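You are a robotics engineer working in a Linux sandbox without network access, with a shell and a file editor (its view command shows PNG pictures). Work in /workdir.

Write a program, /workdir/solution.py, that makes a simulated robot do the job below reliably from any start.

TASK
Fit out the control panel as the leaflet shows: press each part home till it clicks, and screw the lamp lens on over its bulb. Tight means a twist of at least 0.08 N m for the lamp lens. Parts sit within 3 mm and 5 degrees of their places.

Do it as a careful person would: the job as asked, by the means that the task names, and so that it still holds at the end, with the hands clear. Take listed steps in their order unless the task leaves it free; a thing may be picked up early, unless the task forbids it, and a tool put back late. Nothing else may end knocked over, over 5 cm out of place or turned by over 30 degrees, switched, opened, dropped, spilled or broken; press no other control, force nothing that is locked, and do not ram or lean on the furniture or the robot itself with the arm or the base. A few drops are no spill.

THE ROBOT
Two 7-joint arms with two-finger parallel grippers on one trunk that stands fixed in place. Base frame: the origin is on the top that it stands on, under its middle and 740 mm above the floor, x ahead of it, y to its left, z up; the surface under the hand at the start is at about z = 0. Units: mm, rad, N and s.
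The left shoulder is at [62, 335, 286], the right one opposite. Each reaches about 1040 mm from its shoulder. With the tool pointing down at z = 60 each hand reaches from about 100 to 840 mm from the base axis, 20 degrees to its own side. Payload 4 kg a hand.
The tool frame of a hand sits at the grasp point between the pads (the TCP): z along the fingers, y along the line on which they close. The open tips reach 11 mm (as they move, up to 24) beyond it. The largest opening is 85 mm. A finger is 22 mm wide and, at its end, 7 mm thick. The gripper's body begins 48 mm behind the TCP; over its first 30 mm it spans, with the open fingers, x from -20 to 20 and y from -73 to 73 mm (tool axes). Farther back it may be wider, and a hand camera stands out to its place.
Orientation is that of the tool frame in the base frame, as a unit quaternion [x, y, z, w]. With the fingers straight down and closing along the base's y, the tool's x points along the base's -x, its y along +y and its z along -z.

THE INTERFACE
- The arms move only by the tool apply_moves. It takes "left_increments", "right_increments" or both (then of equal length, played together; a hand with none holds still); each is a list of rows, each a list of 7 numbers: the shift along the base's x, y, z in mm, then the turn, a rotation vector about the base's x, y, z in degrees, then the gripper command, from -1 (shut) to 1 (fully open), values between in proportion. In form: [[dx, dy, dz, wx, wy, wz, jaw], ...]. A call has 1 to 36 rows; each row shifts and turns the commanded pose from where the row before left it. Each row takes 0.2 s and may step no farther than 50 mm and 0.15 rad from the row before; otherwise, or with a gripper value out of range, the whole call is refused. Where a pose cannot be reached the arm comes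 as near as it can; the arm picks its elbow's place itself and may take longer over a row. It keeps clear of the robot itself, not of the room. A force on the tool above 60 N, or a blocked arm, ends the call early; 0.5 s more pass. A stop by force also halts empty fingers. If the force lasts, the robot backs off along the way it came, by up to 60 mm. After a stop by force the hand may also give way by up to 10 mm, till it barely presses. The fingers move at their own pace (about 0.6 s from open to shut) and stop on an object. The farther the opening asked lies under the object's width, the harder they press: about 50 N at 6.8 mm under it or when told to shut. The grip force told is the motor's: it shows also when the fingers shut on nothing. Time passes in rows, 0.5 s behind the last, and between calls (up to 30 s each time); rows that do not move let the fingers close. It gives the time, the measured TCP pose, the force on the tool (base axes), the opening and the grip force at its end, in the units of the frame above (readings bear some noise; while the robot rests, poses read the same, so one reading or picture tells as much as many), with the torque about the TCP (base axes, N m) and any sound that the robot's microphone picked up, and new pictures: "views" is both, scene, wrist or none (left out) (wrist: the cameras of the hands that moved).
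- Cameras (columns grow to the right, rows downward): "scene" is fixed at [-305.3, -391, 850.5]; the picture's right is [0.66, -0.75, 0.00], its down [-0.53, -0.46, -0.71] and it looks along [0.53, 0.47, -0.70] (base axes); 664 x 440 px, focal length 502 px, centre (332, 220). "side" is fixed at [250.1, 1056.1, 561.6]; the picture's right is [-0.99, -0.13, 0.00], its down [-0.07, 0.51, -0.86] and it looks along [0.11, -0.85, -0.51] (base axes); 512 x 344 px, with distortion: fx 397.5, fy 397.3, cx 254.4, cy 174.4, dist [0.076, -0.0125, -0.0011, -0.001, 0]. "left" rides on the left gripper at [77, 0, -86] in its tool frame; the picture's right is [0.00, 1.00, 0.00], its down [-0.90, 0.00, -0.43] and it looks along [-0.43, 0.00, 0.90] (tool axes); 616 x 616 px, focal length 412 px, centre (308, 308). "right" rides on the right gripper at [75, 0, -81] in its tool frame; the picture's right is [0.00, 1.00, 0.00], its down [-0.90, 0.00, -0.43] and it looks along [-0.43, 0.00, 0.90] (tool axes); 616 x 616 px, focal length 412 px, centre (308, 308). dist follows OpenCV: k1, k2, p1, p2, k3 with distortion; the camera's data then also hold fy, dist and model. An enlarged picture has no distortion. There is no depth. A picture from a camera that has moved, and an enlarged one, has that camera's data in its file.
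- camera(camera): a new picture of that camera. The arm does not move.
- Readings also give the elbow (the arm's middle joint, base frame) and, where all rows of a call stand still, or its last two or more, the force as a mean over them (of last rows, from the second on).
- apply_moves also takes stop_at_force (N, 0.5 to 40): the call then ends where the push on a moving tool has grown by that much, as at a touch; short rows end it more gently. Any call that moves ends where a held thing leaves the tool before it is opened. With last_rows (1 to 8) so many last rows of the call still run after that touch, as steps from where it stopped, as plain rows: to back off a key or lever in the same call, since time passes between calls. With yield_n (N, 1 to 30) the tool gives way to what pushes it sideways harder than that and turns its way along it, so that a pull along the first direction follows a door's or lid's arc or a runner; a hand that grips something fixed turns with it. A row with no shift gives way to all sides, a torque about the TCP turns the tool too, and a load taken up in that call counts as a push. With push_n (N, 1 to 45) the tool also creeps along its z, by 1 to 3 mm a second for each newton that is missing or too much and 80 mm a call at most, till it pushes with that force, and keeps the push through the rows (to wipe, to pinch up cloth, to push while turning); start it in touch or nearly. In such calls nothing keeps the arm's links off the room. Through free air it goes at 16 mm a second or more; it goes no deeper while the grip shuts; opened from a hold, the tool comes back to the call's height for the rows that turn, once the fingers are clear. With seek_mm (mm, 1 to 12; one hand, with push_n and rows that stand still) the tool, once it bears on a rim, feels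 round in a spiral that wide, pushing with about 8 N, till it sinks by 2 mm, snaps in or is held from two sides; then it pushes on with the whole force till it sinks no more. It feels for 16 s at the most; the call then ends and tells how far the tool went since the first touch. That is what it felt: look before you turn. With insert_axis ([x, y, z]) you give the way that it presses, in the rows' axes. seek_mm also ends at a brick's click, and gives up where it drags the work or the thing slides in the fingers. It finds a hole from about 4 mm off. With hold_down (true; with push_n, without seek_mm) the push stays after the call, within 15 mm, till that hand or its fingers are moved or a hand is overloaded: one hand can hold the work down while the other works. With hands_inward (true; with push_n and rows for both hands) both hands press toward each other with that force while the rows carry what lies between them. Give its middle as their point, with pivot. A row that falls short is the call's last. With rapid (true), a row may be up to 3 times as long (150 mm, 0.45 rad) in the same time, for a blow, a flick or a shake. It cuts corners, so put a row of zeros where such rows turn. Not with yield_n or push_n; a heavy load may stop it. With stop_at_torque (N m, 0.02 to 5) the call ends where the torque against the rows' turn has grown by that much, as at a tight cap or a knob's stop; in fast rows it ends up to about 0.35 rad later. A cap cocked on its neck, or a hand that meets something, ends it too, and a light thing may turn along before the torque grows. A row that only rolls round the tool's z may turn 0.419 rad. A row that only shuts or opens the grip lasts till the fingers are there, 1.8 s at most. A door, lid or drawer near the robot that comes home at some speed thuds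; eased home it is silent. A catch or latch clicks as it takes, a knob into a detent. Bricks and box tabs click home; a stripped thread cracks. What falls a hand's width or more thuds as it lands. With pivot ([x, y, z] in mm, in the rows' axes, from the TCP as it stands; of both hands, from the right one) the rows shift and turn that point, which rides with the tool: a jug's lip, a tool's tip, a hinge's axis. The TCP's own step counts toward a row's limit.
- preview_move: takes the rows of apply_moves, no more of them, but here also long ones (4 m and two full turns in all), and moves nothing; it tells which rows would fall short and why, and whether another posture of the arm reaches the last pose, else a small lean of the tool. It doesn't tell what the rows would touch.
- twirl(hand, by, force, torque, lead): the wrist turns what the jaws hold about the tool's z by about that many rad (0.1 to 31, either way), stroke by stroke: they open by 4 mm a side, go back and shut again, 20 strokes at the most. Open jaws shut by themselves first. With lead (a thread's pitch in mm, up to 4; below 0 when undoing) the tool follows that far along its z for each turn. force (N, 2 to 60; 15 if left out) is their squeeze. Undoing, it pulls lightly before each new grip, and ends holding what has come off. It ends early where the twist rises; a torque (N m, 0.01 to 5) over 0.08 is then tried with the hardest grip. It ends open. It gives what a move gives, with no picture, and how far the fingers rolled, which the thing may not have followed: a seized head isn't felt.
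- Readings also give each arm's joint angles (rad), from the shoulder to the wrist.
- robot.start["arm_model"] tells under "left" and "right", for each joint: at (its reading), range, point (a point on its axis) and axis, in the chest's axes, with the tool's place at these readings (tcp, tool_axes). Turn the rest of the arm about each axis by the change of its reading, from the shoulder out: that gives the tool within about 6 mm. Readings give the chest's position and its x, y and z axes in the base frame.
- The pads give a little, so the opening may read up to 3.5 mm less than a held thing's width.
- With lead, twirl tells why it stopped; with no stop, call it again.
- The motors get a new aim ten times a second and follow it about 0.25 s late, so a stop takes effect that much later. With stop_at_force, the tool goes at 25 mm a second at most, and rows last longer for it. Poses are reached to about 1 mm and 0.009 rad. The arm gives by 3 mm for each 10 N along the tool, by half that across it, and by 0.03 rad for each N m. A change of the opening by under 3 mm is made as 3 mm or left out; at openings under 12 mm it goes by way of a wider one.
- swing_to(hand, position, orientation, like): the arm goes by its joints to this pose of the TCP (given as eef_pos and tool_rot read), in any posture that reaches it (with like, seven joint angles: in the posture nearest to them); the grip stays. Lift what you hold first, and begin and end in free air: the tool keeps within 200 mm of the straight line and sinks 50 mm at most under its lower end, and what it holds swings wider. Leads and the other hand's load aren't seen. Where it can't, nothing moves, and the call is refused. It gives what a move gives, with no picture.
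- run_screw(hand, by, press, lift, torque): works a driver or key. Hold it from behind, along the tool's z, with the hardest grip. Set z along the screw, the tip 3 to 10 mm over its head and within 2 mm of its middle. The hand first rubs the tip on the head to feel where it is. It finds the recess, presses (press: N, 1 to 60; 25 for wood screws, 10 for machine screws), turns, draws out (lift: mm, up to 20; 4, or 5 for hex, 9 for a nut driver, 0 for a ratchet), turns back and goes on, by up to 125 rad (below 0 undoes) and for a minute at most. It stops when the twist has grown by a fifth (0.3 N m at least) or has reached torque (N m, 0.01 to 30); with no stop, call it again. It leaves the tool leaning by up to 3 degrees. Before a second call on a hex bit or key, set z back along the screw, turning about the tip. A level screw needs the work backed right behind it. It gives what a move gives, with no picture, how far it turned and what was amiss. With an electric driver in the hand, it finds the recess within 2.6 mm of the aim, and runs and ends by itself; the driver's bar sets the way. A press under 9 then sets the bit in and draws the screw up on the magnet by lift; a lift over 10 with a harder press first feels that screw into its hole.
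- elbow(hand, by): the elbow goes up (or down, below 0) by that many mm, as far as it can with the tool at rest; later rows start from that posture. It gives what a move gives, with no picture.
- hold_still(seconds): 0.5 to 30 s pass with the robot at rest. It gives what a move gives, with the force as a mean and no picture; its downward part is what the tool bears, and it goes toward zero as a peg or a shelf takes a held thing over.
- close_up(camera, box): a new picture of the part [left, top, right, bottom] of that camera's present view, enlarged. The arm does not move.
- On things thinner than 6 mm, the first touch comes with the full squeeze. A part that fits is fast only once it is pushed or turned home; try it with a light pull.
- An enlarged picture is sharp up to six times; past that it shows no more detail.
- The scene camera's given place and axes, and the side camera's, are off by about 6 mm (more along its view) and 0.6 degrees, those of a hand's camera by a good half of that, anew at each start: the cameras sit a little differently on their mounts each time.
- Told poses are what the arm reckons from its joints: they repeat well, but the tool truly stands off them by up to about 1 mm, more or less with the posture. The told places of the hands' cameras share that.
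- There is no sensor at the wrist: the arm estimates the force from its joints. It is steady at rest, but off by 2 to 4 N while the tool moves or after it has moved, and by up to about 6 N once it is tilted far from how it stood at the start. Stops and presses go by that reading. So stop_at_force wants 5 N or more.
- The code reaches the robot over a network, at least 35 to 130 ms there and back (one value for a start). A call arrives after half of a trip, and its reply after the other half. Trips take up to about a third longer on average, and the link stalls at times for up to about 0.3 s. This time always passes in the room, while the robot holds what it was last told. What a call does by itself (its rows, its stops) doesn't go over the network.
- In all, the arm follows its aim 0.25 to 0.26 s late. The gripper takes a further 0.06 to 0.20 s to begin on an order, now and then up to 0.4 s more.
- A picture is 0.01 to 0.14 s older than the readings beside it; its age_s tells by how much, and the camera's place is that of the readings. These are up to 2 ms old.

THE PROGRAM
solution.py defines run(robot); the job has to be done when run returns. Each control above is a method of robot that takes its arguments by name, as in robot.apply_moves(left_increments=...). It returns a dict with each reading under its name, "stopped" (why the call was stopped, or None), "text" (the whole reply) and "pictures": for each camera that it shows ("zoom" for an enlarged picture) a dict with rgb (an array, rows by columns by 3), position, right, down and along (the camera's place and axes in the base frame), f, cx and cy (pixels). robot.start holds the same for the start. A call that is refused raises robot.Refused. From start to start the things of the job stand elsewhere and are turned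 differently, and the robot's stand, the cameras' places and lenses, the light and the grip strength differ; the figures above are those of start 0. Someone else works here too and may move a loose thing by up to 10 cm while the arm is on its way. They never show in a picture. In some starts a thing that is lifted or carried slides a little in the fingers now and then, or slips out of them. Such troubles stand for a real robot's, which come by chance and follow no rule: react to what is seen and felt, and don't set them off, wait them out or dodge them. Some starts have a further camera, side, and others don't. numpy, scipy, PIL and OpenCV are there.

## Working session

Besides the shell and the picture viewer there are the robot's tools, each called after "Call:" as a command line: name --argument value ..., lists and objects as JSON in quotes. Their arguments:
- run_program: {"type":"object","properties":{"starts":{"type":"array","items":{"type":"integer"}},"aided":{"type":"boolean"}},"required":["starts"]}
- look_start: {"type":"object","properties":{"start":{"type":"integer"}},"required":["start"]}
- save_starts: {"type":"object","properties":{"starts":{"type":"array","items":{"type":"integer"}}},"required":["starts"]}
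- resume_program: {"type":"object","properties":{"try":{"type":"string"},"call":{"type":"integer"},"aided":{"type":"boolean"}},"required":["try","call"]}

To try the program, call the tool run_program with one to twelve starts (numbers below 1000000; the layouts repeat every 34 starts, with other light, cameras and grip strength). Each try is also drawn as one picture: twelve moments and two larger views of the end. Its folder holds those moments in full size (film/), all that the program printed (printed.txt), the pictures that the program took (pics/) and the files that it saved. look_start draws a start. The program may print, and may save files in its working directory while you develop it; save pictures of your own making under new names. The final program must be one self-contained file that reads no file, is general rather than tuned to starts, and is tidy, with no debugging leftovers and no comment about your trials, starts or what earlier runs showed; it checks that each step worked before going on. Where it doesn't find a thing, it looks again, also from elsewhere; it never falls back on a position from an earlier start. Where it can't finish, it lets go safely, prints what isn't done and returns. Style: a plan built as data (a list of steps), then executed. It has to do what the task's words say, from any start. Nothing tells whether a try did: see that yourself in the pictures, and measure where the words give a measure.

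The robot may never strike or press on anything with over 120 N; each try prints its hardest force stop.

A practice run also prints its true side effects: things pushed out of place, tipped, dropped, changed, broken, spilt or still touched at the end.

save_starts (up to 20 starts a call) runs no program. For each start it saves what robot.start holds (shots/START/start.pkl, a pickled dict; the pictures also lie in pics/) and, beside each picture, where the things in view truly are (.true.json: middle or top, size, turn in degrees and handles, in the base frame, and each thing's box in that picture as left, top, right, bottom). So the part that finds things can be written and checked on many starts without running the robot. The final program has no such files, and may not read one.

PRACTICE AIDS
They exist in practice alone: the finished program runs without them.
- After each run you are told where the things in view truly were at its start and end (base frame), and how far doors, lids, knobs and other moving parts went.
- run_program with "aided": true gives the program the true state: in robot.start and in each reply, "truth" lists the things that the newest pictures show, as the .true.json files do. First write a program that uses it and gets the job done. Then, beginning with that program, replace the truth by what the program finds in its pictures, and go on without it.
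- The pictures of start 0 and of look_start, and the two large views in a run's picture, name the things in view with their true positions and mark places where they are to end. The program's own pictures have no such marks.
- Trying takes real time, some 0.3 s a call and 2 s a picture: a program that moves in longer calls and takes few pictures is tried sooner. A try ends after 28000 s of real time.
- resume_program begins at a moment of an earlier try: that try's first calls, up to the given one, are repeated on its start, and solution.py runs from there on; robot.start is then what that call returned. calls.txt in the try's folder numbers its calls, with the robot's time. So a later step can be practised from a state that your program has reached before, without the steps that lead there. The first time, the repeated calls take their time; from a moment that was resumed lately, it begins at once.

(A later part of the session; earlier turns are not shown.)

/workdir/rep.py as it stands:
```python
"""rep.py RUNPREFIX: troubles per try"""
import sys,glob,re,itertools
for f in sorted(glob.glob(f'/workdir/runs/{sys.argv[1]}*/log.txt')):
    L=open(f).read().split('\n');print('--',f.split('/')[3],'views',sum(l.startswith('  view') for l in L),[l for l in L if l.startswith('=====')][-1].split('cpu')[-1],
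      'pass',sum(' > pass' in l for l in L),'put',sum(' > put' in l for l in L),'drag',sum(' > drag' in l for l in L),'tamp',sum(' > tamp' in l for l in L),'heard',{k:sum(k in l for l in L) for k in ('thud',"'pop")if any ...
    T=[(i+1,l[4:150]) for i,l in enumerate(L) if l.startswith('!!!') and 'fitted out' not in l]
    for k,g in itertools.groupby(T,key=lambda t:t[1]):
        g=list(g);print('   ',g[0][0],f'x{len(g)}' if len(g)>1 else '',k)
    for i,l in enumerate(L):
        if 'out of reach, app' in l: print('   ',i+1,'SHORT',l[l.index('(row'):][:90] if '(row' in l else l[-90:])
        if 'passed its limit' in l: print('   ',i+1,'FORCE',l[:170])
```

```bash
cd /workdir && cat src/65_choices.py
```

```text
# How far above its seat a part is when it first can touch the panel's fittings.
LEAD_IN = {"link plug": 8.8, "fuse": 10.5, "timer": 10.0, "relay": 8.2, "bulb": 9.0, "lens": 27.0,
           "green button": 8.3, "black button": 8.3, "red button": 8.3}
STAND_OFF = 45.0
PEEP = 58.0
STEEPEST = 62.0
STANDS_UPRIGHT = ("relay", "timer", "lens", "green button", "black button", "red button")
STANDS_ON_TOP = ("link plug", "fuse", "relay", "timer", "green button", "black button")


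def pick_chain(tool):
    """The straight way in to a grip, from where the hand looks at the part."""
    return [backed(tool, max(70, (92 - tool[2, 3]) / -tool[2, 2])), tool]


def seat_chain(kind, tool):
    return [raised(tool, LEAD_IN[kind] + 60), tool]


def fingertips(point, slant, yaw=0):
    """The tool's pose at which the lowest edge of its shut fingers lies at a point."""
    R = turn(Z, yaw) @ turn(Y, slant) @ DOWN
    return pose(R, point - R @ [-10 * np.sign(R[2, 0].round(3)), 0, tip_reach(0)])


def over_bench(grips, T):
    """Which grips on a part at the pose T keep the gripper off the bench's top."""
    good, up = np.zeros(len(grips), bool), (T @ grips["pose"])[:, 2]
    for width in np.unique(grips["width"]):
        own, blocks = grips["width"] == width, closing_blocks(width, 5)
        low = up[own, 3:] + up[own, :3] @ blocks[:, :3].T - blocks[:, 15]
        for k in range(3):
            low -= np.abs(up[own, :3] @ blocks[:, 3 * k + 3:3 * k + 6].T) * blocks[:, 12 + k]
        good[own] = (low[:, :2].min(1) > 1.5) & (low[:, 2:].min(1) > 6)
    return good


def layings(part, grip, steady=True):
    """The poses, at the origin, in which a part can be laid down from a grip; the best first. Unless they
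    have to be steady, the last are those from which it will topple."""
    closing, back, options = grip["pose"][:3, 1], -grip["pose"][:3, 2], []
    rolls = part.kind not in SYMMETRY
    sides = [back * [1, 1, 0] + 0.01 * np.cross(Z, closing) + 1e-4 * X] if rolls else [X, Y]
    ups = [(Z, part.kind in STANDS_UPRIGHT, 1.5), (-Z, part.kind in STANDS_ON_TOP, -1.5), (back, grip["rough"], -3)]
    for up, stands, merit in ups + [(s * side, True, -rolls) for side in sides for s in (1, -1)]:
        R = frame(up, closing + 1e-3 * SKEW).T
        T = pose(R, Z * -(part.model.corners @ R[2]).min())
        if (stands or not steady) and slant_of(T @ grip["pose"]) < STEEPEST and over_bench(grip[None], raised(T, 3 if steady else 9))[0]:
            options.append((merit + 9 * stands - slant_of(T @ grip["pose"]) / 45, T))
    return [T for _, T in sorted(options, key=lambda option: -option[0])]


def best_of_each(grips, scores):
    """The best grip of each attitude and width with its score, the best first."""
    order = np.argsort(-scores)[:np.isfinite(scores).sum()]
    keys = np.column_stack([grips["pose"][order, :3, 1:3].reshape(-1, 6).round(2) + 0.0, grips["width"][order]])
    return [(scores[k], grips[k]) for k in order[np.sort(np.unique(keys, axis=0, return_index=True)[1])]]


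class Choices:
    """Chooses grips, hands and places for bringing one part to one seat, or just out of the way."""

    def __init__(self, rig, bench, part, seat=None, without=()):
        self.rig, self.bench, self.part, self.seat = rig, bench, part, seat
        self.grips = np.concatenate([grips_of(part.kind, part.model), grabs_of(part.model, part.pose)])
        if part.kind in SYMMETRY:
            self.grips = np.concatenate([self.grips, pinches_of(part.model)])
        self.obstacles = np.vstack([bench.obstacles([part, *without]), TRUNK, rig.columns])
        self.fixed, self.costs = rig.fixed(), {}

    def cost(self, hand, chain):
        """The effort of going to a chain of straight moves; infinite where the arm can't follow it."""
        key = hand, *(chain[-1][:3] * [10, 10, 10, 0.05]).round().ravel()
        if key not in self.costs:
            self.costs[key] = (self.rig.posture_for(hand, chain, self.fixed) or [np.inf])[0]
        return self.costs[key]

    def seating(self, hand, grip):
        """The best pose of the part in its seat for this hand and grip, or None."""
        options = []
        for T in self.seat @ np.array(spins(self.part.kind)):
            cost = self.cost(hand, seat_chain(self.part.kind, T @ grip["pose"]))
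            if np.isfinite(cost) and (room := grip_room(grip[None], T, self.obstacles, 4.5, 10)[0]) > 0.5:
                options.append((cost - room / 3, T))
        return min(options, key=lambda option: option[0])[1] if options else None

    def takeover(self, taker, held, like=None):
        """The score and the grip by which a hand best takes the part from the other, to fit it; or None."""
        grips = self.grips[self.grips["fits"]]
        leaving = placed(np.array([backed(held["pose"], d) for d in (0, 15, 40)]), closing_blocks(held["width"], 4.5))
        giver, bulk = np.vstack(leaving), np.vstack(leaving[:, -BULKY:])
        room = grip_room(grips, HERE, giver, 4.5)
        scores = (grips["merit"] + np.minimum(room, 4.5) / 10 - slant_of(grips["pose"]) / 50
                  - 3 * np.maximum(-0.5 - grips["pose"][:, :3, 2] @ held["pose"][:3, 2], 0))
        if like is not None:
            scores += 0.5 * (turn_between(grips["pose"], like) < 22)
        for score, grip in best_of_each(grips, np.where(room > 1.5, scores, -np.inf))[:14]:
            way = placed(np.array([backed(grip["pose"], d) for d in (12, 28, STAND_OFF)]), closing_blocks(grip["width"], 4.5))
            apart = clearance(way[:, -BULKY:], bulk, 15).min() > 14 and clearance(way, giver, 3).min() > 1.5
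            if apart and self.seating(taker, grip) is not None:
                return score, grip
        return None

    def candidates(self, usable, bonus, looking):
        """Grips by which the part can be taken where it lies, with their scores."""
        tools = self.part.pose @ self.grips["pose"]
        scores = self.grips["merit"] + bonus - 0.4 * (slant_of(tools) / 45) ** 2
        if looking:
            scores += 0.15 * (turn_between(tools, self.rig.tool(looking)) < 22)
        usable = np.flatnonzero(usable & (slant_of(tools) < STEEPEST))
        usable = usable[over_bench(self.grips[usable], self.part.pose)]
        room = grip_room(self.grips[usable], self.part.pose, self.obstacles)
        least = np.where(self.grips["rough"][usable], self.part.margin, max(self.part.margin, MARGIN))
        scores = np.where(room > least, scores[usable] + 0.25 * np.sqrt(np.clip(room, 0, 4)), -np.inf)
        return best_of_each(self.grips[usable], scores)

    def pick(self, looking=None, onward=False):
        """The best hand and grip for picking the part up, and what follows: fit, pass or, unless the grip has to
        lead onward, a mere shift to another place."""
        bare, wide, rough, options = self.grips["bare"], self.grips["width"] > 26, self.grips["rough"], []
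        ways = [] if onward else [("shift", ~rough, -0.6 - self.part.shifts), ("shift", rough, -1.0 - self.part.shifts)]
        if self.seat is not None:
            camera_in_way = self.grips["pose"][:, 2, 0] > 0.3
            spared = np.where(wide, 0.7 + np.clip(bare, -5, 20) / 70, np.minimum(bare, 20) / 20) - 0.3 * camera_in_way
            ways = [("fit", self.grips["fits"], 1.0), ("pass", ((bare > 9) | wide) & ~rough, spared - 0.6)] + ways
        for way, usable, bonus in ways:
            for score, grip in self.candidates(usable, bonus, looking)[:100]:
                if score < max([option[0] for option in options], default=-np.inf):
                    break
                chain = pick_chain(self.part.pose @ grip["pose"])
                path = placed(np.array(between(*chain, 15.0)[:-1]), closing_blocks(grip["width"], LEAST_SPARE))
                peep = placed(chain[0], gripper_blocks(min(max(PEEP, grip["width"] + 16), OPEN)))
                if (clearance(path, self.obstacles, 2).min() < min(self.part.margin, MARGIN)
                        or clearance(peep, np.vstack([self.fixed, LOW_AIR]), 4)[0] < 3
                        or way == "shift" and not layings(self.part, grip)):
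                    continue
                for hand in HANDS:
                    cost = self.cost(hand, chain)
                    cost += max(np.linalg.norm(self.part.middle - self.rig.arms[hand].shoulder) - 550, 0) / 50
                    if not np.isfinite(cost) or way == "fit" and self.seating(hand, grip) is None:
                        continue
                    if taking := (self.takeover(OTHER[hand], grip) if way == "pass" else [1.3]):
                        loss = 0.02 * cost + 0.05 * (hand != looking) + 0.6 * max(1.3 - taking[0], 0)
                        options.append((score - loss, hand, grip, way))
        return max(options, key=lambda option: option[0])[1:] if options else None

    def meeting(self, giver, taking):
        """The pose of the giving hand at which the other one can come in to its grip, or None."""
        taker, relative = OTHER[giver], inverse(self.part.grip["pose"]) @ taking["pose"]
        vee = frame(-Z - relative[:3, 2] - 0.01 * X, Z - relative[:3, 2])
        facing = frame(Z, -SIDE[giver] * Y)
        angles = grid_of(range(-60, 61, 20), (-30, -15, 0, 15, 30), (-60, -30, 0, 30, 60)).reshape(-1, 3)
        turns = Rotation.from_euler("ZXY", angles, degrees=True).as_matrix() @ facing @ vee.T
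        places = grid_of((260, 330, 400), range(-300, 301, 75), (115, 150, 200, 260)).reshape(-1, 3)
        beside = np.abs(apply(inverse(self.bench.panel.pose), places)[:, 1]) > 200
        merit = (-places[:, 2] / 50 + beside - np.linalg.norm(places - self.rig.tool(giver)[:3, 3], axis=1) / 400)[:, None]
        merit = (merit - np.abs(angles) @ [0.01, 0.02, 0.02]).ravel()
        tools = poses_of(np.tile(turns, (len(places), 1, 1)), places.repeat(len(turns), 0))
        for hand, own in ((giver, tools), (taker, tools @ backed(relative, STAND_OFF / 2))):
            span = np.linalg.norm(own[:, :3, 3] - 290 * own[:, :3, 2] - self.rig.arms[hand].shoulder, axis=1)
            merit -= np.maximum(np.abs(span - 480) - 170, 0) / 15
        pair = np.vstack([self.rig.hand_blocks(giver), placed(relative, gripper_blocks(OPEN))])
        order = np.argsort(-merit)[:3000]
        order, options = order[clearance(placed(tools[order], pair), np.vstack([self.fixed, LOW_AIR]), 30) > 25], []
        for k in order[:150]:
            chains = {giver: [tools[k], backed(tools[k], 70)], taker: [backed(tools[k] @ relative, STAND_OFF + 15), tools[k] @ relative]}
            postures = {hand: self.rig.posture_for(hand, chains[hand], self.fixed) for hand in HANDS}
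            if all(postures.values()):
                left, right = (self.rig.links(hand, postures[hand][1])[0] for hand in HANDS)
                if clearance(left, right[0], 40)[0] > 35:
                    options.append((merit[k] - 0.3 * sum(cost for cost, _ in postures.values()), tools[k]))
            if len(options) == 12:
                break
        return max(options, key=lambda option: option[0])[1] if options else None

    def supposing(self, T):
        """The choices that there would be with the part at another pose."""
        return Choices(self.rig, self.bench, Thing(self.part.kind, self.part.model, T), self.seat, [self.part])

    def resting(self):
        """The tool's pose for laying the held part on a free place, best one from which it can go to its seat; or None."""
        part, grip, found = self.part, self.part.grip, []
        spots = apply(self.bench.panel.pose, grid_of(range(-220, 240, 20), range(-500, 501, 20), [0]).reshape(-1, 3))
        free = clearance(rod(spots, spots + 80 * Z, 1)[:, None], self.obstacles, 110)
        merit = np.sqrt(np.maximum(free, 0)) / 2 - np.linalg.norm(spots - part.middle, axis=1) / 400
        for arm in self.rig.arms.values():
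            merit += 1.5 * (np.abs(np.linalg.norm((spots - arm.shoulder)[:, :2], axis=1) - 480) < 185)
        merit[free < part.model.radius + 8] = -np.inf
        for _ in range(16):
            if not np.isfinite(merit.max()):
                break
            spot, options = spots[merit.argmax()], []
            merit -= 3 * np.maximum(1 - np.linalg.norm(spots - spot, axis=1) / 150, 0)
            for (rank, T), yaw in itertools.product(enumerate(layings(part, grip) or layings(part, grip, False)), range(0, 360, 45)):
                laid = pose(turn(Z, yaw), spot) @ shift(*-apply(T, part.model.middle)[:2]) @ T
                if grip_room(grip[None], laid, self.obstacles, 8, 12)[0] > 10:
                    options.append((self.cost(part.hand, pick_chain(laid @ grip["pose"])) + 20 * rank + RANDOM.uniform(0, 1), laid))
            for cost, laid in sorted(options, key=lambda option: option[0])[:2]:
                if np.isfinite(cost):
                    onward = self.supposing(laid).pick(onward=True)
                    found.append((slant_of(laid @ onward[1]["pose"]) if onward else 90, laid @ grip["pose"]))
                    if found[-1][0] < 20:
                        return found[-1][1]
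        return min(found, key=lambda option: option[0])[1] if found else None

    def touching(self, point, way):
        """The hand and the tool's pose for pressing on a point with shut fingers and moving along a way; or None."""
        for slant in (0, 20, 40):
            options = []
            for hand, yaw in itertools.product(HANDS, range(0, 360, 30)):
                tool = fingertips(point, slant, yaw)
                chain = [raised(tool, 70), tool, shift(*way) @ tool]
                path = np.array(between(*chain[:2], 10.0) + between(*chain[1:], 10.0))
                if (room := clearance(placed(path, gripper_blocks(0)), self.obstacles, 8).min()) > 1.5:
                    options.append((self.cost(hand, chain) - room / 3, hand, tool))
            if options and np.isfinite(min(option[0] for option in options)):
                return min(options, key=lambda option: option[0])[1:]
        return None

    def dragging(self):
        """The hand, the tool's pose and the way for dragging the part by its top to where it can be taken; or None."""
        part, ways = self.part, []
        eye, down = apply(inverse(part.pose), part.middle + 100 * Z), -part.pose[2:3, :3]
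        top = part.middle + Z * (100 - min(solid.entry(eye, down)[0] for solid in part.model.solids))
        for length, angle in itertools.product((12, 24, 45, 70), range(0, 360, 30)):
            way = length * turn(Z, angle) @ X
            path = np.array([shift(*way * share) @ raised(part.pose, 2) for share in np.linspace(0, 1, 9)])
            room = clearance(placed(path, part.model.blocks), self.obstacles, 40)
            end = apply(inverse(self.bench.panel.pose), part.middle + way)[:2]
            if room.min() > min(room[0], 0) - 1 and (end > BENCH_LOW + 50).all() and (end < BENCH_HIGH - 50).all():
                choices = self.supposing(shift(*way) @ part.pose)
                grips = choices.candidates(True, 0, None)
                rolling = (part.kind not in SYMMETRY) * abs(way @ np.cross(Z, part.pose[:3, 2]))
                ways.append((len(grips) ** 0.5 + room[-1] / 10 - length / 25 - rolling / 5 + RANDOM.normal(0, 0.3), way, choices))
        for _, way, choices in sorted(ways, key=lambda option: -option[0])[:12]:
            if (touch := self.touching(top, way)) and choices.pick():
                return *touch, way
        return None
```

Call:
run_program --starts '[2028,2031,2032,2033,2034,2035,2037,2038]' --aided true

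```text
start 2028: the program ran to its end; ended at 1401 s after 706 calls; force stops 0; side effects: none; picture: runs/034_start2028/film.png
truly, at the start (base frame, mm): porcelain fuse middle [372.0, 400.0, 15.0], turned 7.0 degrees; porcelain fuse middle [307.0, 274.0, 12.0], turned 96.0 degrees; porcelain fuse middle [344.0, 548.0, 12.0], turned 21.0 degrees; link plug middle [167.0, 261.0, 7.0], turned 97.0 degrees; link plug middle [157.0, 431.0, 7.0], turned 1.0 degrees; blue relay middle [446.0, -182.0, 11.0], turned 11.0 degrees; blue relay middle [144.0, -37.0, 11.0], turned -170.0 degrees; blue relay middle [413.0, -279.0, 11.0], turned -112.0 degrees; brake timer middle [346.0, -115.0, 22.0], turned -35.0 degrees; pilot bulb middle [142.0, -249.0, 7.0], turned -169.0 degrees; lamp lens middle [455.0, 475.0, 15.0], turned 72.0 degrees; green button head middle [246.0, -391.0, 8.0], turned -147.0 degrees; black button head middle [145.0, 26.0, 8.0], turned 11.0 degrees; red button head middle [527.0, -305.0, 12.0], turned -57.0 degrees; leaflet middle [612.0, 139.0, 133.0], turned -91.0 degrees; relay holder middle [330.0, -230.0, 9.0], turned -90.0 degrees
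truly, at the end (base frame, mm): porcelain fuse middle [388.0, 153.0, 35.0], turned 90.0 degrees; porcelain fuse middle [388.0, 205.0, 35.0], turned 90.0 degrees; porcelain fuse middle [388.0, 101.0, 35.0], turned -90.0 degrees; link plug middle [388.0, 32.0, 30.0], turned 90.0 degrees; link plug middle [388.0, -38.0, 30.0], turned 90.0 degrees; blue relay middle [310.0, 93.0, 40.0], turned -90.0 degrees; blue relay middle [310.0, 149.0, 40.0], turned -90.0 degrees; blue relay middle [310.0, 205.0, 40.0], turned -90.0 degrees; brake timer middle [310.0, -4.0, 47.0], turned -90.0 degrees; pilot bulb middle [244.0, 202.0, 42.0], turned 148.0 degrees; lamp lens middle [244.0, 202.0, 46.0], turned -157.0 degrees; green button head middle [244.0, 122.0, 38.0], turned -117.0 degrees; black button head middle [244.0, 42.0, 38.0], turned -20.0 degrees; red button head middle [244.0, -38.0, 42.0], turned -28.0 degrees; fuse holder middle [285.0, 390.0, 9.0], turned -90.0 degrees
The panel is fitted out. | troubles 2 calls 703

start 2031: the program ran to its end; ended at 1221 s after 642 calls; force stops 0; side effects: none; picture: runs/034_start2031/film.png
truly, at the start (base frame, mm): porcelain fuse middle [426.0, 439.0, 12.0], turned 80.0 degrees; porcelain fuse middle [449.0, 267.0, 12.0], turned -14.0 degrees; porcelain fuse middle [297.0, 454.0, 12.0], turned -77.0 degrees; link plug middle [109.0, 171.0, 7.0], turned -154.0 degrees; link plug middle [175.0, -51.0, 7.0], turned 76.0 degrees; blue relay middle [451.0, -403.0, 11.0], turned -149.0 degrees; blue relay middle [286.0, -54.0, 18.0], turned 180.0 degrees; blue relay middle [372.0, -202.0, 17.0], turned -59.0 degrees; brake timer middle [145.0, -445.0, 22.0], turned -51.0 degrees; pilot bulb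 middle [444.0, -302.0, 7.0], turned -101.0 degrees; lamp lens middle [98.0, 127.0, 15.0], turned -117.0 degrees; green button head middle [289.0, -214.0, 8.0], turned -64.0 degrees; black button head middle [142.0, -214.0, 8.0], turned -164.0 degrees; red button head middle [312.0, -461.0, 12.0], turned -78.0 degrees; leaflet middle [620.0, -18.0, 133.0], turned -88.0 degrees; relay holder middle [330.0, -330.0, 9.0], turned -90.0 degrees
truly, at the end (base frame, mm): porcelain fuse middle [388.0, 1.0, 35.0], turned -90.0 degrees; porcelain fuse middle [388.0, 53.0, 36.0], turned 90.0 degrees; porcelain fuse middle [388.0, 105.0, 35.0], turned 90.0 degrees; link plug middle [388.0, -138.0, 30.0], turned 90.0 degrees; link plug middle [388.0, -68.0, 30.0], turned 90.0 degrees; blue relay middle [310.0, 49.0, 40.0], turned -90.0 degrees; blue relay middle [310.0, -7.0, 40.0], turned -90.0 degrees; blue relay middle [310.0, 105.0, 40.0], turned -90.0 degrees; brake timer middle [310.0, -104.0, 47.0], turned -90.0 degrees; pilot bulb middle [244.0, 102.0, 42.0], turned -115.0 degrees; lamp lens middle [244.0, 102.0, 46.0], turned -88.0 degrees; green button head middle [244.0, 22.0, 38.0], turned -63.0 degrees; black button head middle [244.0, -58.0, 38.0], turned -135.0 degrees; red button head middle [244.0, -138.0, 42.0], turned 34.0 degrees; relay holder middle [330.0, -330.0, 9.0], turned -90.0 degrees
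The panel is fitted out. | troubles 1 calls 631

start 2032: the program ran to its end; ended at 1166 s after 584 calls; force stops 0; side effects: none; picture: runs/034_start2032/film.png
truly, at the start (base frame, mm): porcelain fuse middle [414.0, 327.0, 12.0], turned -34.0 degrees; porcelain fuse middle [172.0, 12.0, 12.0], turned -118.0 degrees; porcelain fuse middle [486.0, 256.0, 12.0], turned 143.0 degrees; link plug middle [337.0, 438.0, 7.0], turned 28.0 degrees; link plug middle [396.0, 213.0, 7.0], turned 148.0 degrees; blue relay middle [381.0, -201.0, 17.0], turned -108.0 degrees; blue relay middle [229.0, -322.0, 11.0], turned 84.0 degrees; blue relay middle [434.0, -417.0, 11.0], turned 134.0 degrees; brake timer middle [63.0, -201.0, 22.0], turned -94.0 degrees; pilot bulb middle [398.0, -311.0, 7.0], turned 75.0 degrees; lamp lens middle [70.0, 62.0, 15.0], turned -57.0 degrees; green button head middle [318.0, -517.0, 8.0], turned -98.0 degrees; black button head middle [190.0, -230.0, 8.0], turned -15.0 degrees; red button head middle [117.0, -85.0, 12.0], turned -52.0 degrees; leaflet middle [554.0, -22.0, 133.0], turned -91.0 degrees; relay holder middle [306.0, -331.0, 9.0], turned -100.0 degrees
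truly, at the end (base frame, mm): porcelain fuse middle [388.0, 53.0, 35.0], turned 90.0 degrees; porcelain fuse middle [388.0, 1.0, 35.0], turned -90.0 degrees; porcelain fuse middle [388.0, 105.0, 35.0], turned 90.0 degrees; link plug middle [388.0, -68.0, 30.0], turned 90.0 degrees; link plug middle [388.0, -138.0, 31.0], turned -90.0 degrees; blue relay middle [310.0, -7.0, 40.0], turned -90.0 degrees; blue relay middle [310.0, 105.0, 40.0], turned 90.0 degrees; blue relay middle [310.0, 49.0, 40.0], turned -90.0 degrees; brake timer middle [310.0, -104.0, 47.0], turned -90.0 degrees; lamp lens middle [244.0, 102.0, 46.0], turned 94.0 degrees; green button head middle [244.0, 22.0, 38.0], turned 21.0 degrees; black button head middle [244.0, -58.0, 38.0], turned 15.0 degrees; red button head middle [244.0, -138.0, 42.0], turned -52.0 degrees; relay holder middle [306.0, -331.0, 9.0], turned -100.0 degrees; fuse holder middle [285.0, 290.0, 9.0], turned -90.0 degrees
The panel is fitted out. | troubles 0 calls 584

start 2033: the program ran to its end; ended at 1157 s after 586 calls; force stops 0; side effects: none; picture: runs/034_start2033/film.png
truly, at the start (base frame, mm): porcelain fuse middle [77.0, 136.0, 12.0], turned -124.0 degrees; porcelain fuse middle [141.0, 209.0, 12.0], turned -111.0 degrees; porcelain fuse middle [450.0, 359.0, 12.0], turned 38.0 degrees; link plug middle [189.0, 299.0, 7.0], turned 175.0 degrees; link plug middle [146.0, 142.0, 7.0], turned 36.0 degrees; blue relay middle [333.0, -206.0, 11.0], turned -141.0 degrees; blue relay middle [442.0, -298.0, 11.0], turned 160.0 degrees; blue relay middle [348.0, -467.0, 11.0], turned 125.0 degrees; brake timer middle [165.0, -477.0, 22.0], turned -18.0 degrees; pilot bulb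 middle [91.0, -104.0, 7.0], turned 157.0 degrees; lamp lens middle [365.0, 460.0, 15.0], turned 176.0 degrees; green button head middle [121.0, -277.0, 8.0], turned 4.0 degrees; black button head middle [228.0, -344.0, 8.0], turned -151.0 degrees; red button head middle [139.0, 38.0, 12.0], turned 175.0 degrees; leaflet middle [608.0, 75.0, 133.0], turned -88.0 degrees; relay holder middle [330.0, -330.0, 9.0], turned -90.0 degrees
truly, at the end (base frame, mm): porcelain fuse middle [388.0, 1.0, 35.0], turned 90.0 degrees; porcelain fuse middle [388.0, 53.0, 35.0], turned 90.0 degrees; porcelain fuse middle [388.0, 105.0, 35.0], turned 90.0 degrees; link plug middle [388.0, -138.0, 30.0], turned 90.0 degrees; link plug middle [388.0, -68.0, 30.0], turned 90.0 degrees; blue relay middle [310.0, 105.0, 40.0], turned 90.0 degrees; blue relay middle [310.0, 49.0, 40.0], turned -90.0 degrees; blue relay middle [310.0, -7.0, 40.0], turned -90.0 degrees; brake timer middle [310.0, -104.0, 47.0], turned -90.0 degrees; pilot bulb middle [244.0, 102.0, 42.0], turned 150.0 degrees; lamp lens middle [244.0, 102.0, 46.0], turned 1.0 degrees; green button head middle [244.0, 22.0, 38.0], turned 3.0 degrees; black button head middle [244.0, -58.0, 38.0], turned -151.0 degrees; red button head middle [244.0, -138.0, 42.0], turned -155.0 degrees; relay holder middle [330.0, -330.0, 9.0], turned -90.0 degrees; fuse holder middle [281.0, 310.0, 9.0], turned -87.0 degrees
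The panel is fitted out. | troubles 1 calls 585

start 2034: the program ran to its end; ended at 1405 s after 678 calls; force stops 0; side effects: none; picture: runs/034_start2034/film.png
truly, at the start (base frame, mm): porcelain fuse middle [158.0, 373.0, 12.0], turned 128.0 degrees; porcelain fuse middle [422.0, 294.0, 12.0], turned -157.0 degrees; porcelain fuse middle [256.0, 516.0, 12.0], turned -55.0 degrees; link plug middle [383.0, 467.0, 7.0], turned 28.0 degrees; link plug middle [388.0, 378.0, 7.0], turned 67.0 degrees; blue relay middle [453.0, 88.0, 18.0], turned 0.0 degrees; blue relay middle [282.0, -369.0, 11.0], turned 151.0 degrees; blue relay middle [387.0, -108.0, 17.0], turned -106.0 degrees; brake timer middle [34.0, -214.0, 22.0], turned 145.0 degrees; pilot bulb middle [132.0, -288.0, 7.0], turned -48.0 degrees; lamp lens middle [152.0, 305.0, 15.0], turned 7.0 degrees; green button head middle [342.0, -117.0, 8.0], turned -125.0 degrees; black button head middle [458.0, -144.0, 8.0], turned 163.0 degrees; red button head middle [201.0, -138.0, 12.0], turned 151.0 degrees; leaflet middle [597.0, 145.0, 133.0], turned -85.0 degrees; relay holder middle [330.0, -230.0, 9.0], turned -90.0 degrees
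truly, at the end (base frame, mm): porcelain fuse middle [388.0, 153.0, 35.0], turned 90.0 degrees; porcelain fuse middle [388.0, 205.0, 35.0], turned 90.0 degrees; porcelain fuse middle [388.0, 101.0, 35.0], turned 90.0 degrees; link plug middle [388.0, 32.0, 30.0], turned 90.0 degrees; link plug middle [388.0, -38.0, 30.0], turned 90.0 degrees; blue relay middle [310.0, 205.0, 40.0], turned -90.0 degrees; blue relay middle [310.0, 149.0, 40.0], turned -90.0 degrees; blue relay middle [310.0, 93.0, 40.0], turned -90.0 degrees; brake timer middle [310.0, -4.0, 47.0], turned -90.0 degrees; lamp lens middle [244.0, 202.0, 46.0], turned -166.0 degrees; green button head middle [244.0, 122.0, 38.0], turned -95.0 degrees; black button head middle [244.0, 42.0, 38.0], turned -138.0 degrees; red button head middle [244.0, -38.0, 42.0], turned -148.0 degrees; fuse holder middle [285.0, 390.0, 9.0], turned -90.0 degrees
The panel is fitted out. | troubles 7 calls 669

start 2035: the program ran to its end; ended at 1168 s after 600 calls; force stops 0; side effects: none; picture: runs/034_start2035/film.png
truly, at the start (base frame, mm): porcelain fuse middle [80.0, 167.0, 12.0], turned -47.0 degrees; porcelain fuse middle [206.0, 554.0, 12.0], turned 173.0 degrees; porcelain fuse middle [163.0, 199.0, 12.0], turned -20.0 degrees; link plug middle [210.0, 280.0, 7.0], turned -122.0 degrees; link plug middle [184.0, 111.0, 7.0], turned 94.0 degrees; blue relay middle [201.0, -373.0, 11.0], turned -25.0 degrees; blue relay middle [174.0, -145.0, 11.0], turned 21.0 degrees; blue relay middle [447.0, -279.0, 11.0], turned 134.0 degrees; brake timer middle [461.0, -184.0, 22.0], turned 134.0 degrees; pilot bulb middle [446.0, -56.0, 7.0], turned -64.0 degrees; lamp lens middle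 [480.0, 465.0, 15.0], turned 54.0 degrees; green button head middle [109.0, -2.0, 8.0], turned 37.0 degrees; black button head middle [200.0, -244.0, 8.0], turned 107.0 degrees; red button head middle [85.0, -206.0, 12.0], turned -73.0 degrees; leaflet middle [601.0, 150.0, 133.0], turned -83.0 degrees; relay holder middle [330.0, -230.0, 9.0], turned -90.0 degrees
truly, at the end (base frame, mm): porcelain fuse middle [388.0, 153.0, 35.0], turned 90.0 degrees; porcelain fuse middle [388.0, 101.0, 35.0], turned 90.0 degrees; porcelain fuse middle [388.0, 205.0, 35.0], turned 90.0 degrees; link plug middle [388.0, -38.0, 30.0], turned 90.0 degrees; link plug middle [388.0, 32.0, 30.0], turned 90.0 degrees; blue relay middle [310.0, 149.0, 40.0], turned -90.0 degrees; blue relay middle [310.0, 205.0, 40.0], turned -90.0 degrees; blue relay middle [310.0, 93.0, 40.0], turned -90.0 degrees; brake timer middle [310.0, -4.0, 47.0], turned -90.0 degrees; pilot bulb middle [244.0, 202.0, 42.0], turned -65.0 degrees; lamp lens middle [244.0, 202.0, 46.0], turned 124.0 degrees; green button head middle [244.0, 122.0, 38.0], turned 37.0 degrees; black button head middle [244.0, 42.0, 38.0], turned 138.0 degrees; red button head middle [244.0, -38.0, 42.0], turned -43.0 degrees; fuse holder middle [285.0, 391.0, 9.0], turned -90.0 degrees
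The panel is fitted out. | troubles 1 calls 599

start 2037: the program ran to its end; ended at 1199 s after 615 calls; force stops 0; side effects: none; picture: runs/034_start2037/film.png
truly, at the start (base frame, mm): porcelain fuse middle [392.0, 504.0, 12.0], turned -52.0 degrees; porcelain fuse middle [198.0, 264.0, 15.0], turned 132.0 degrees; porcelain fuse middle [207.0, 509.0, 12.0], turned 79.0 degrees; link plug middle [470.0, 322.0, 7.0], turned -132.0 degrees; link plug middle [310.0, 48.0, 15.0], turned 90.0 degrees; blue relay middle [284.0, -326.0, 11.0], turned -171.0 degrees; blue relay middle [440.0, -105.0, 13.0], turned -17.0 degrees; blue relay middle [328.0, -109.0, 14.0], turned -3.0 degrees; brake timer middle [177.0, -322.0, 22.0], turned 84.0 degrees; pilot bulb middle [345.0, -351.0, 7.0], turned -92.0 degrees; lamp lens middle [391.0, 284.0, 15.0], turned -151.0 degrees; green button head middle [219.0, -171.0, 8.0], turned 135.0 degrees; black button head middle [368.0, -406.0, 8.0], turned -21.0 degrees; red button head middle [136.0, -84.0, 12.0], turned 13.0 degrees; leaflet middle [604.0, -5.0, 133.0], turned -84.0 degrees; relay holder middle [337.0, -234.0, 9.0], turned -96.0 degrees
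truly, at the end (base frame, mm): porcelain fuse middle [388.0, 101.0, 35.0], turned 90.0 degrees; porcelain fuse middle [388.0, 205.0, 35.0], turned 90.0 degrees; porcelain fuse middle [388.0, 153.0, 35.0], turned 90.0 degrees; link plug middle [388.0, -38.0, 30.0], turned 90.0 degrees; link plug middle [388.0, 32.0, 30.0], turned -90.0 degrees; blue relay middle [310.0, 205.0, 40.0], turned -90.0 degrees; blue relay middle [310.0, 93.0, 40.0], turned -90.0 degrees; blue relay middle [310.0, 149.0, 40.0], turned 90.0 degrees; brake timer middle [310.0, -4.0, 47.0], turned -90.0 degrees; pilot bulb middle [244.0, 202.0, 42.0], turned -120.0 degrees; lamp lens middle [244.0, 202.0, 46.0], turned 95.0 degrees; green button head middle [244.0, 122.0, 38.0], turned 165.0 degrees; black button head middle [244.0, 42.0, 38.0], turned -15.0 degrees; red button head middle [244.0, -38.0, 42.0], turned 43.0 degrees; fuse holder middle [285.0, 390.0, 9.0], turned -90.0 degrees
The panel is fitted out. | troubles 1 calls 615

start 2038: the program ran to its end; ended at 1206 s after 598 calls; force stops 0; side effects: none; picture: runs/034_start2038/film.png
truly, at the start (base frame, mm): porcelain fuse middle [468.0, 181.0, 12.0], turned 14.0 degrees; porcelain fuse middle [100.0, 7.0, 12.0], turned 115.0 degrees; porcelain fuse middle [117.0, 146.0, 12.0], turned 115.0 degrees; link plug middle [178.0, -87.0, 7.0], turned -90.0 degrees; link plug middle [318.0, -40.0, 7.0], turned 163.0 degrees; blue relay middle [396.0, -373.0, 30.0], turned -2.0 degrees; blue relay middle [427.0, -544.0, 11.0], turned -123.0 degrees; blue relay middle [168.0, -535.0, 11.0], turned -148.0 degrees; brake timer middle [117.0, -435.0, 22.0], turned -119.0 degrees; pilot bulb middle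 [444.0, -480.0, 7.0], turned 179.0 degrees; lamp lens middle [217.0, 248.0, 15.0], turned 147.0 degrees; green button head middle [104.0, -538.0, 8.0], turned 152.0 degrees; black button head middle [139.0, -328.0, 8.0], turned 169.0 degrees; red button head middle [93.0, -228.0, 12.0], turned -15.0 degrees; leaflet middle [568.0, -196.0, 133.0], turned -87.0 degrees; relay holder middle [330.0, -530.0, 9.0], turned -90.0 degrees
truly, at the end (base frame, mm): porcelain fuse middle [388.0, -95.0, 35.0], turned 90.0 degrees; porcelain fuse middle [388.0, -147.0, 35.0], turned 90.0 degrees; porcelain fuse middle [388.0, -199.0, 35.0], turned -90.0 degrees; link plug middle [388.0, -268.0, 30.0], turned 90.0 degrees; link plug middle [388.0, -338.0, 30.0], turned 90.0 degrees; blue relay middle [310.0, -208.0, 41.0], turned -90.0 degrees; blue relay middle [310.0, -95.0, 40.0], turned -90.0 degrees; blue relay middle [310.0, -151.0, 40.0], turned -90.0 degrees; brake timer middle [310.0, -304.0, 47.0], turned -90.0 degrees; pilot bulb middle [244.0, -98.0, 42.0], turned -91.0 degrees; lamp lens middle [244.0, -98.0, 46.0], turned 93.0 degrees; green button head middle [244.0, -178.0, 38.0], turned -58.0 degrees; black button head middle [244.0, -258.0, 38.0], turned -161.0 degrees; red button head middle [244.0, -338.0, 42.0], turned 15.0 degrees; relay holder middle [330.0, -530.0, 9.0], turned -90.0 degrees; leaflet middle [579.0, 720.0, 133.0], turned -90.0 degrees
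The panel is fitted out. | troubles 2 calls 594
```

```bash
cd /workdir; python3 rep.py 034
```

```text
-- 034_start2028 views 100  209 call 701 pass 13 put 2 drag 0 tamp 0 heard {'thud': 1}
    465  press in relay 3 of 3: the relay has left the right hand
    623  screw on the lens: the lens isn't where it was
-- 034_start2031 views 76  159 call 629 pass 11 put 3 drag 0 tamp 0 heard {}
    346  press in fuse 3 of 3: the fuse won't go into its seat
-- 034_start2032 views 70  158 call 582 pass 11 put 1 drag 0 tamp 0 heard {}
-- 034_start2033 views 72  163 call 583 pass 11 put 1 drag 0 tamp 0 heard {}
    563  press in the green button: the left hand met something on its way to the green button
    560 SHORT (row 13: the arm would meet the robot's body; short by 5.0 mm and 0.0 rad)")]
-- 034_start2034 views 77  241 call 667 pass 12 put 2 drag 0 tamp 0 heard {}
    272  press in the timer: the left hand finds no way to [ -75. -153.   92.]
    277  press in the timer: the right hand finds no way to [ -75. -153.   92.]
    281  press in the timer: the left hand finds no way to [  21. -206.  104.]
    285  press in the timer: the left hand finds no way to [  24. -208.  105.]
    289  press in the timer: the left hand finds no way to [  -2. -194.   98.]
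    299  press in the timer: the timer isn't where it was
    380  press in relay 1 of 3: the left hand finds no way to [ 364. -154.   95.]
-- 034_start2035 views 73  174 call 597 pass 11 put 1 drag 0 tamp 0 heard {}
    186  press in fuse 1 of 3: the fuse won't go into its seat
-- 034_start2037 views 79  174 call 613 pass 10 put 2 drag 0 tamp 0 heard {}
    605  press in the black button: the black button has left the right hand
-- 034_start2038 views 72  168 call 590 pass 9 put 1 drag 0 tamp 0 heard {}
    256  press in fuse 3 of 3: the fuse isn't where it was
    597  press in the black button: the left hand met something on its way to the black button
    594 SHORT (row 12: the arm would meet the robot's body; short by 5.0 mm and 0.0 rad)")]
```

```bash
cd /workdir; sed -n 262,312p runs/034_start2034/log.txt | cut -c1-170; sed -n 370,384p runs/034_start2034/log.txt | cut -c1-170; echo; sed -n 333,362p runs/034_start2031/log.txt | cut -c1-170; echo;  sed -n 173,200p runs/034_start2035/log.txt | cut -c1-170
```

```text
  [252 464s] apply right d[0. 0. 0.] n8 jaw0 {'push_n': 32} -> [388.5 100.7  63.6] F[-6. -8. 31.] w17.9/50  [('heard', 'snap')]
  [253 466s] apply right d[0. 0. 0.] n8 jaw0 {'push_n': 6} -> [388.5 100.6  63.6] F[ 0. -2.  7.] w17.9/50  
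  [254 468s] apply right d[0. 0. 0.] n1 jaw28  -> [388.5 100.7  63.6] F[ 0. -2.  1.] w27.9/0  
  [255 469s] apply right d[ 0.  0. 15.] n3 jaw28 {'stop_at_force': 25} -> [387.7 100.6  76.1] F[ 1. -1.  0.] w27.9/0  
  [256 470s] apply right d[ 0.8  0.1 58.8] n2 jaw28  -> [388.2 100.9 135.3] F[-0. -0. -0.] w27.9/0  
===== press in the timer cpu 101 call 256
 > pick_up timer [  33. -213.   21.] None
  [257 474s] apply left d[0. 0. 0.] n1 jaw60  -> [329.9 349.  163.7] F[-1. -3. -2.] w59.5/0  
  [258 481s] apply right d[ -58.7 -660.6  204.9] n18 jaw28  -> [ 328.9 -560.4  339.5] F[-1. -2.  1.] w27.9/0  
  [259 483s] apply right d[1.1 0.4 0.5] n1 jaw28  -> [ 330.  -559.2  341.2] F[ 1. -0.  0.] w27.9/0  
!!! press in the timer: the left hand finds no way to [ -75. -153.   92.]
 > pick_up timer [  33. -213.   21.] None
  [261 490s] apply right d[0. 0. 0.] n1 jaw60  -> [ 329.9 -559.2  341.1] F[ 1. -0.  0.] w60.1/0  
  [262 495s] apply left d[  0.2 211.  176.3] n7 jaw60  -> [329.5 559.7 340.6] F[ 1. -3. -1.] w59.5/0  
  [263 501s] apply left d[-449.5   80.3   79.4] n13 jaw60  -> [-120.2  640.2  419.2] F[ 1. -1. -1.] w59.5/0  
!!! press in the timer: the right hand finds no way to [ -75. -153.   92.]
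 > pick_up timer [  33. -213.   21.] None
  [265 509s] apply right d[ 0.1 -0.8 -1.1] n1 jaw60  -> [ 330.5 -559.9  339.9] F[ 0. -2. -1.] w60.1/0  
  [266 514s] apply right d[-200.5 -160.1   40.1] n7 jaw60  -> [ 129.9 -720.4  379.6] F[ 0. -2.  2.] w60.1/0  
!!! press in the timer: the left hand finds no way to [  21. -206.  104.]
 > pick_up timer [  33. -213.   21.] None
  [268 521s] apply right d[0.  0.3 0.4] n1 jaw60  -> [ 130.  -720.3  379.6] F[ 0. -2.  2.] w60.1/0  
  [269 524s] apply right d[0.  0.3 0.4] n1 jaw60  -> [ 130.  -720.6  380.2] F[-1.  0. -1.] w60.1/0  
!!! press in the timer: the left hand finds no way to [  24. -208.  105.]
 > pick_up timer [  33. -213.   21.] None
  [271 531s] apply right d[ 0.   0.5 -0.2] n1 jaw60  -> [ 130.6 -719.3  380. ] F[ 0. -1.  2.] w60.1/0  
  [272 533s] apply right d[-0.6 -0.7  0. ] n1 jaw60  -> [ 129.4 -720.3  380.1] F[ 1. -1.  1.] w60.1/0  
!!! press in the timer: the left hand finds no way to [  -2. -194.   98.]
 > pick_up timer [  33. -213.   21.] None
  [274 539s] apply right d[ 0.6  0.2 -0.1] n1 jaw60  -> [ 130.3 -719.5  379.9] F[-0. -2.  1.] w60.1/0  
  [275 541s] apply right d[-0.3 -0.5  0.1] n1 jaw60  -> [ 130.2 -720.5  379.9] F[ 1. -1.  1.] w60.1/0  
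  [276 545s] swing left   -> [-120.3  327.1  474.7] F[-0.  1. -0.] w59.5/0  
  [277 550s] swing left   -> [117.6 -97.1 547.1] F[-2.  1.  1.] w59.5/0  
  [278 556s] swing left   -> [  -1.8 -194.    97.8] F[ 1. -2. -2.] w59.5/0  
  view 39 left [  33. -213.   21.]
  LOSE timer [  33. -213.   21.]
  inspect timer v[39] trust -0.30 share 0.21 moved [ 6.8  5.6 12.4] turned 141.7 TRUTH off [-74.1 -21.5  -1.5] tilt 90/90 RAISED
!!! press in the timer: the timer isn't where it was
  [282 569s] swing right   -> [ 332.5 -447.   259.1] F[-2. -2.  3.] w60.1/0  
  [283 572s] swing right   -> [ 178.5 -212.4  186.6] F[ 0. -3. -0.] w60.1/0  
  [284 573s] apply right d[0. 0. 0.] n1 jaw85  -> [ 178.6 -212.4  186.6] F[ 0. -3. -0.] w84.8/0  
  view 40 right None
  [287 583s] swing right   -> [ 330.1 -560.5  340.6] F[ 1. -1.  0.] w84.8/0  
  [288 586s] swing left   -> [ 162.9 -168.2  295.9] F[-2. -2. -4.] w59.5/0  
  [289 591s] swing left   -> [107.3 -86.3 189.1] F[-2. -3. -2.] w59.5/0  
  [290 592s] apply left d[0. 0. 0.] n1 jaw85  -> [107.3 -86.3 189. ] F[-1. -3. -2.] w85.2/0  
  view 41 left None
  [293 595s] apply left d[ 29.9 -24.1  -0.4] n3 jaw85  -> [ 137.1 -110.5  188.2] F[-2. -1. -2.] w85.2/0  
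  view 42 left None
  find_parts v40-42 3s timer [ 106. -192.   22.] 1.05 MISSING [] FAINT []
 > pick_up timer [ 106. -192.   22.] None
===== press in relay 1 of 3 cpu 182 call 345
 > pick_up relay [ 394. -110.   15.] None
  [346 725s] apply right d[0. 0. 0.] n1 jaw58  -> [312.7  -3.5 132.8] F[-0.  1.  0.] w58.0/0  
  [347 728s] swing right   -> [104.7 -90.7 250.5] F[ 0. -2.  1.] w58.0/0  
  [348 732s] swing right   -> [ 367.1 -148.7   97. ] F[ 0. -2. -0.] w58.0/0  
  view 47 right [ 394. -110.   15.]
  inspect relay v[47] trust 1.12 share 0.79 moved [0.9 0.9 0.9] turned 4.8 TRUTH off [0.5 0.4 0.2] tilt 89/90 
  [351 736s] apply left d[0. 0. 0.] n1 jaw58  -> [-279.4  479.9  420.2] F[-2. -1. -1.] w58.0/0  
  [352 741s] apply right d[ -37.2 -411.6  242.8] n15 jaw58  -> [ 330.  -559.1  339.4] F[-0. -3. -0.] w58.0/0  
  [353 744s] apply right d[ 0.  -0.9  0.6] n1 jaw58  -> [ 330.2 -559.   340.5] F[ 0. -1.  1.] w58.0/0  
!!! press in relay 1 of 3: the left hand finds no way to [ 364. -154.   95.]
 > pick_up relay [459.  88.  15.] None
  [355 752s] swing left   -> [ 22.8 677.9 420.5] F[-0. -2. -1.] w58.0/0  
  [356 754s] swing left   -> [326.4 507.3 436.2] F[-2. -1. -1.] w58.0/0  
  [357 758s] swing left   -> [456.9  88.6 102.2] F[-0. -2. -2.] w58.0/0  

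  [307 584s] apply left d[13.3 37.1 38.4] n2 jaw63  -> [416.5 347.4 162.9] F[-1.  3. -1.] w62.6/0  
  [308 589s] apply right d[   1.6 -266.     0.1] n22 jaw0  -> [389.2  -0.2 134.9] F[ 0.  2. -3.] w17.8/58  
  [309 590s] apply right d[ -0.9   0.2 -47.5] n2 jaw0  -> [387.7   0.6  87.8] F[2. 2. 0.] w17.8/58  
  view 43 right [388.   0.  44.]
  inspect_held fuse v[43] trust 1.03 share 0.71 moved [ 0.1 -0.7 -2.7] turned 0.5 TRUTH off [ 2.1 -1.   2.2] tilt 0/2 
  aim fuse shift [-0.2 -0.5 -0.2] tool [388.1   0.5  67.5] slant 1
  [312 593s] apply right d[ 0.2 -0.2 -6. ] n1 jaw0  -> [388.   -0.1  81.6] F[ 0.  2. -2.] w17.8/58  
  [313 595s] apply right d[  0.1   0.6 -17.1] n9 jaw0 {'stop_at_force': 10} -> [388.6   0.9  81.2] F[-1.  0. -1.] w17.8/57 stopped in row 4 (right hand): TOUCH; the comma
  [314 597s] apply right d[0. 0. 0.] n8 jaw0 {'push_n': 20} -> [388.5   1.2  81.1] F[-3. -4. 20.] w17.8/58  
  [315 599s] apply right d[0. 0. 0.] n8 jaw0 {'push_n': 6} -> [388.6   1.1  81.1] F[ 0. -1.  6.] w17.8/58  
  view 44 right [389.  -0.  40.]
  inspect_held fuse v[44] trust 1.12 share 0.79 moved [-1.9  0.5 -2.3] turned 5.5 TRUTH off [ 0.4 -1.3  0.1] tilt 6/2 
  aim fuse shift [-0.3  0.  -0.2] tool [386.7  -0.1  69.6] slant 5
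!!! press in fuse 3 of 3: the fuse won't go into its seat
  [319 605s] apply right d[ 0.  0. 15.] n3 jaw0 {'stop_at_force': 25} -> [388.1   0.1  91.5] F[ 1.  0. -3.] w17.8/58  
  [320 606s] apply right d[ 0.5  1.  43.9] n2 jaw0  -> [389.2   1.7 135.5] F[ 2.  1. -2.] w17.8/58  
  [321 607s] apply right d[-2.  -1.3  5. ] n1 jaw0  -> [386.6   0.2 140.7] F[ 3.  1. -1.] w17.8/58  
  [322 608s] apply right d[  0.6   0.2 -48.2] n2 jaw0  -> [387.2   0.3  92.2] F[ 1. -0. -3.] w17.8/58  
  view 45 right [389.  -0.  44.]
  inspect_held fuse v[45] trust 1.09 share 0.77 moved [ 0.3 -0.4  0.3] turned 0.6 TRUTH off [-0.2 -1.5  0.2] tilt 1/4 
  aim fuse shift [-0.2 -0.3 -0.3] tool [386.9   0.6  69.3] slant 5
  [325 610s] apply right d[-0.2  0.3 -8.1] n1 jaw0  -> [387.    0.4  83.6] F[ 2.  1. -1.] w17.8/58  
  [326 613s] apply right d[ -0.1   0.2 -17.3] n9 jaw0 {'stop_at_force': 10} -> [386.3   0.6  72.9] F[ 1.  1. -6.] w17.8/58 stopped in row 9 (right hand): TOUCH; the comma
  [327 615s] apply right d[0. 0. 0.] n8 jaw0 {'push_n': 20} -> [388.4   0.6  69.2] F[-4. -6. 20.] w17.8/58  [('heard', 'snap')]
  [328 617s] apply right d[0. 0. 0.] n8 jaw0 {'push_n': 6} -> [388.4   0.6  69.2] F[-1. -2.  6.] w17.8/58  
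  [329 619s] apply right d[0. 0. 0.] n1 jaw28  -> [388.5   0.5  69.2] F[ 0.  1. -1.] w27.6/0  
  [330 620s] apply right d[ 0.  0. 15.] n3 jaw28 {'stop_at_force': 25} -> [387.    0.4  80.1] F[ 1.  1. -2.] w27.6/0  
  [331 621s] apply right d[ 1.5  0.1 60.4] n2 jaw28  -> [388.3   1.1 141.2] F[ 0.  2. -1.] w27.6/0  
===== press in the timer cpu 117 call 331
 > pick_up timer [ 147. -448.   23.] None

  [175 359s] swing right   -> [ 330.  -560.2  339.6] F[ 0. -0.  1.] w62.7/0  
  [176 364s] apply left d[ 127.7 -130.     0.4] n25 jaw0  -> [387.8 204.7 134.8] F[-2. -1.  1.] w17.9/52  
  [177 365s] apply left d[ -0.1   0.2 -47.8] n2 jaw0  -> [387.2 204.8  86.9] F[ 1. -3. -0.] w17.9/53  
  view 30 left [388. 205.  44.]
  inspect_held fuse v[30] trust 1.06 share 0.72 moved [-1.8 -0.3 -1.8] turned 3.6 TRUTH off [-0.  -0.6 -0.8] tilt 4/1 
  aim fuse shift [ 0.3 -0.5 -0.2] tool [388.3 204.7  66.2] slant 4
  [180 368s] apply left d[ 1.2 -0.1 -6.1] n1 jaw0  -> [388.3 205.4  80.7] F[-1. -1.  1.] w17.9/52  
  [181 370s] apply left d[  0.   -0.7 -17.5] n9 jaw0 {'stop_at_force': 10} -> [389.  205.3  77.3] F[-0. -1.  1.] w17.9/53 stopped in row 6 (left hand): TOUCH; the command
  [182 372s] apply left d[0. 0. 0.] n8 jaw0 {'push_n': 20} -> [389.4 205.2  77.2] F[-3.  1. 21.] w17.9/52  
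  [183 374s] apply left d[0. 0. 0.] n8 jaw0 {'push_n': 6} -> [389.1 205.3  77.2] F[-1.  0.  6.] w17.9/53  
  view 31 left [388. 205.  38.]
  inspect_held fuse v[31] trust 1.14 share 0.82 moved [-0.2 -0.3 -0.1] turned 0.5 TRUTH off [-0.3 -0.2 -0.5] tilt 0/4 
  aim fuse shift [ 0.3 -0.2 -0.1] tool [388.9 204.7  66.1] slant 4
!!! press in fuse 1 of 3: the fuse won't go into its seat
  [187 380s] apply left d[ 0.  0. 15.] n3 jaw0 {'stop_at_force': 25} -> [388.8 205.3  89.9] F[-1. -1.  1.] w17.9/52  
  [188 381s] apply left d[ 0.4  0.  45.1] n2 jaw0  -> [389. 205. 135.] F[-0. -1.  0.] w17.9/52  
  [189 382s] apply left d[-1.   0.4  2. ] n1 jaw0  -> [388.  205.5 137.6] F[-1. -2.  0.] w17.9/53  
  [190 383s] apply left d[  0.   -0.1 -48.6] n2 jaw0  -> [387.4 205.8  88.3] F[ 2. -1. -1.] w17.9/53  
  view 32 left [387. 205.  44.]
  inspect_held fuse v[32] trust 1.12 share 0.78 moved [ 0.1 -0.1  0. ] turned 0.8 TRUTH off [-0.4 -0.7 -0.9] tilt 1/4 
  aim fuse shift [ 0.3 -0.5 -0.1] tool [388.4 205.2  66.4] slant 4
  [193 385s] apply left d[ 0.7 -0.5 -7.9] n1 jaw0  -> [388.2 204.2  80.3] F[ 1. -1.  0.] w17.9/53  
  [194 388s] apply left d[  0.2   1.  -16.9] n9 jaw0 {'stop_at_force': 10} -> [387.5 204.9  70.9] F[ 0. -2. -2.] w17.9/52 stopped in row 8 (left hand): TOUCH; the command
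  [195 390s] apply left d[0. 0. 0.] n8 jaw0 {'push_n': 20} -> [388.  204.9  66.6] F[-6. -1. 20.] w17.9/53  
  [196 392s] apply left d[0. 0. 0.] n8 jaw0 {'push_n': 32} -> [389.4 204.6  65. ] F[-6.  2. 32.] w17.9/53  [('heard', 'snap')]
  [197 394s] apply left d[0. 0. 0.] n8 jaw0 {'push_n': 6} -> [389.3 204.7  65. ] F[-1. -1.  5.] w17.9/53  
  [198 396s] apply left d[0. 0. 0.] n1 jaw28  -> [389.4 204.6  65. ] F[ 0. -1.  1.] w27.5/0  
  [199 397s] apply left d[ 0.  0. 15.] n3 jaw28 {'stop_at_force': 25} -> [388.8 205.3  77.6] F[-0. -0. -0.] w27.5/0  
```

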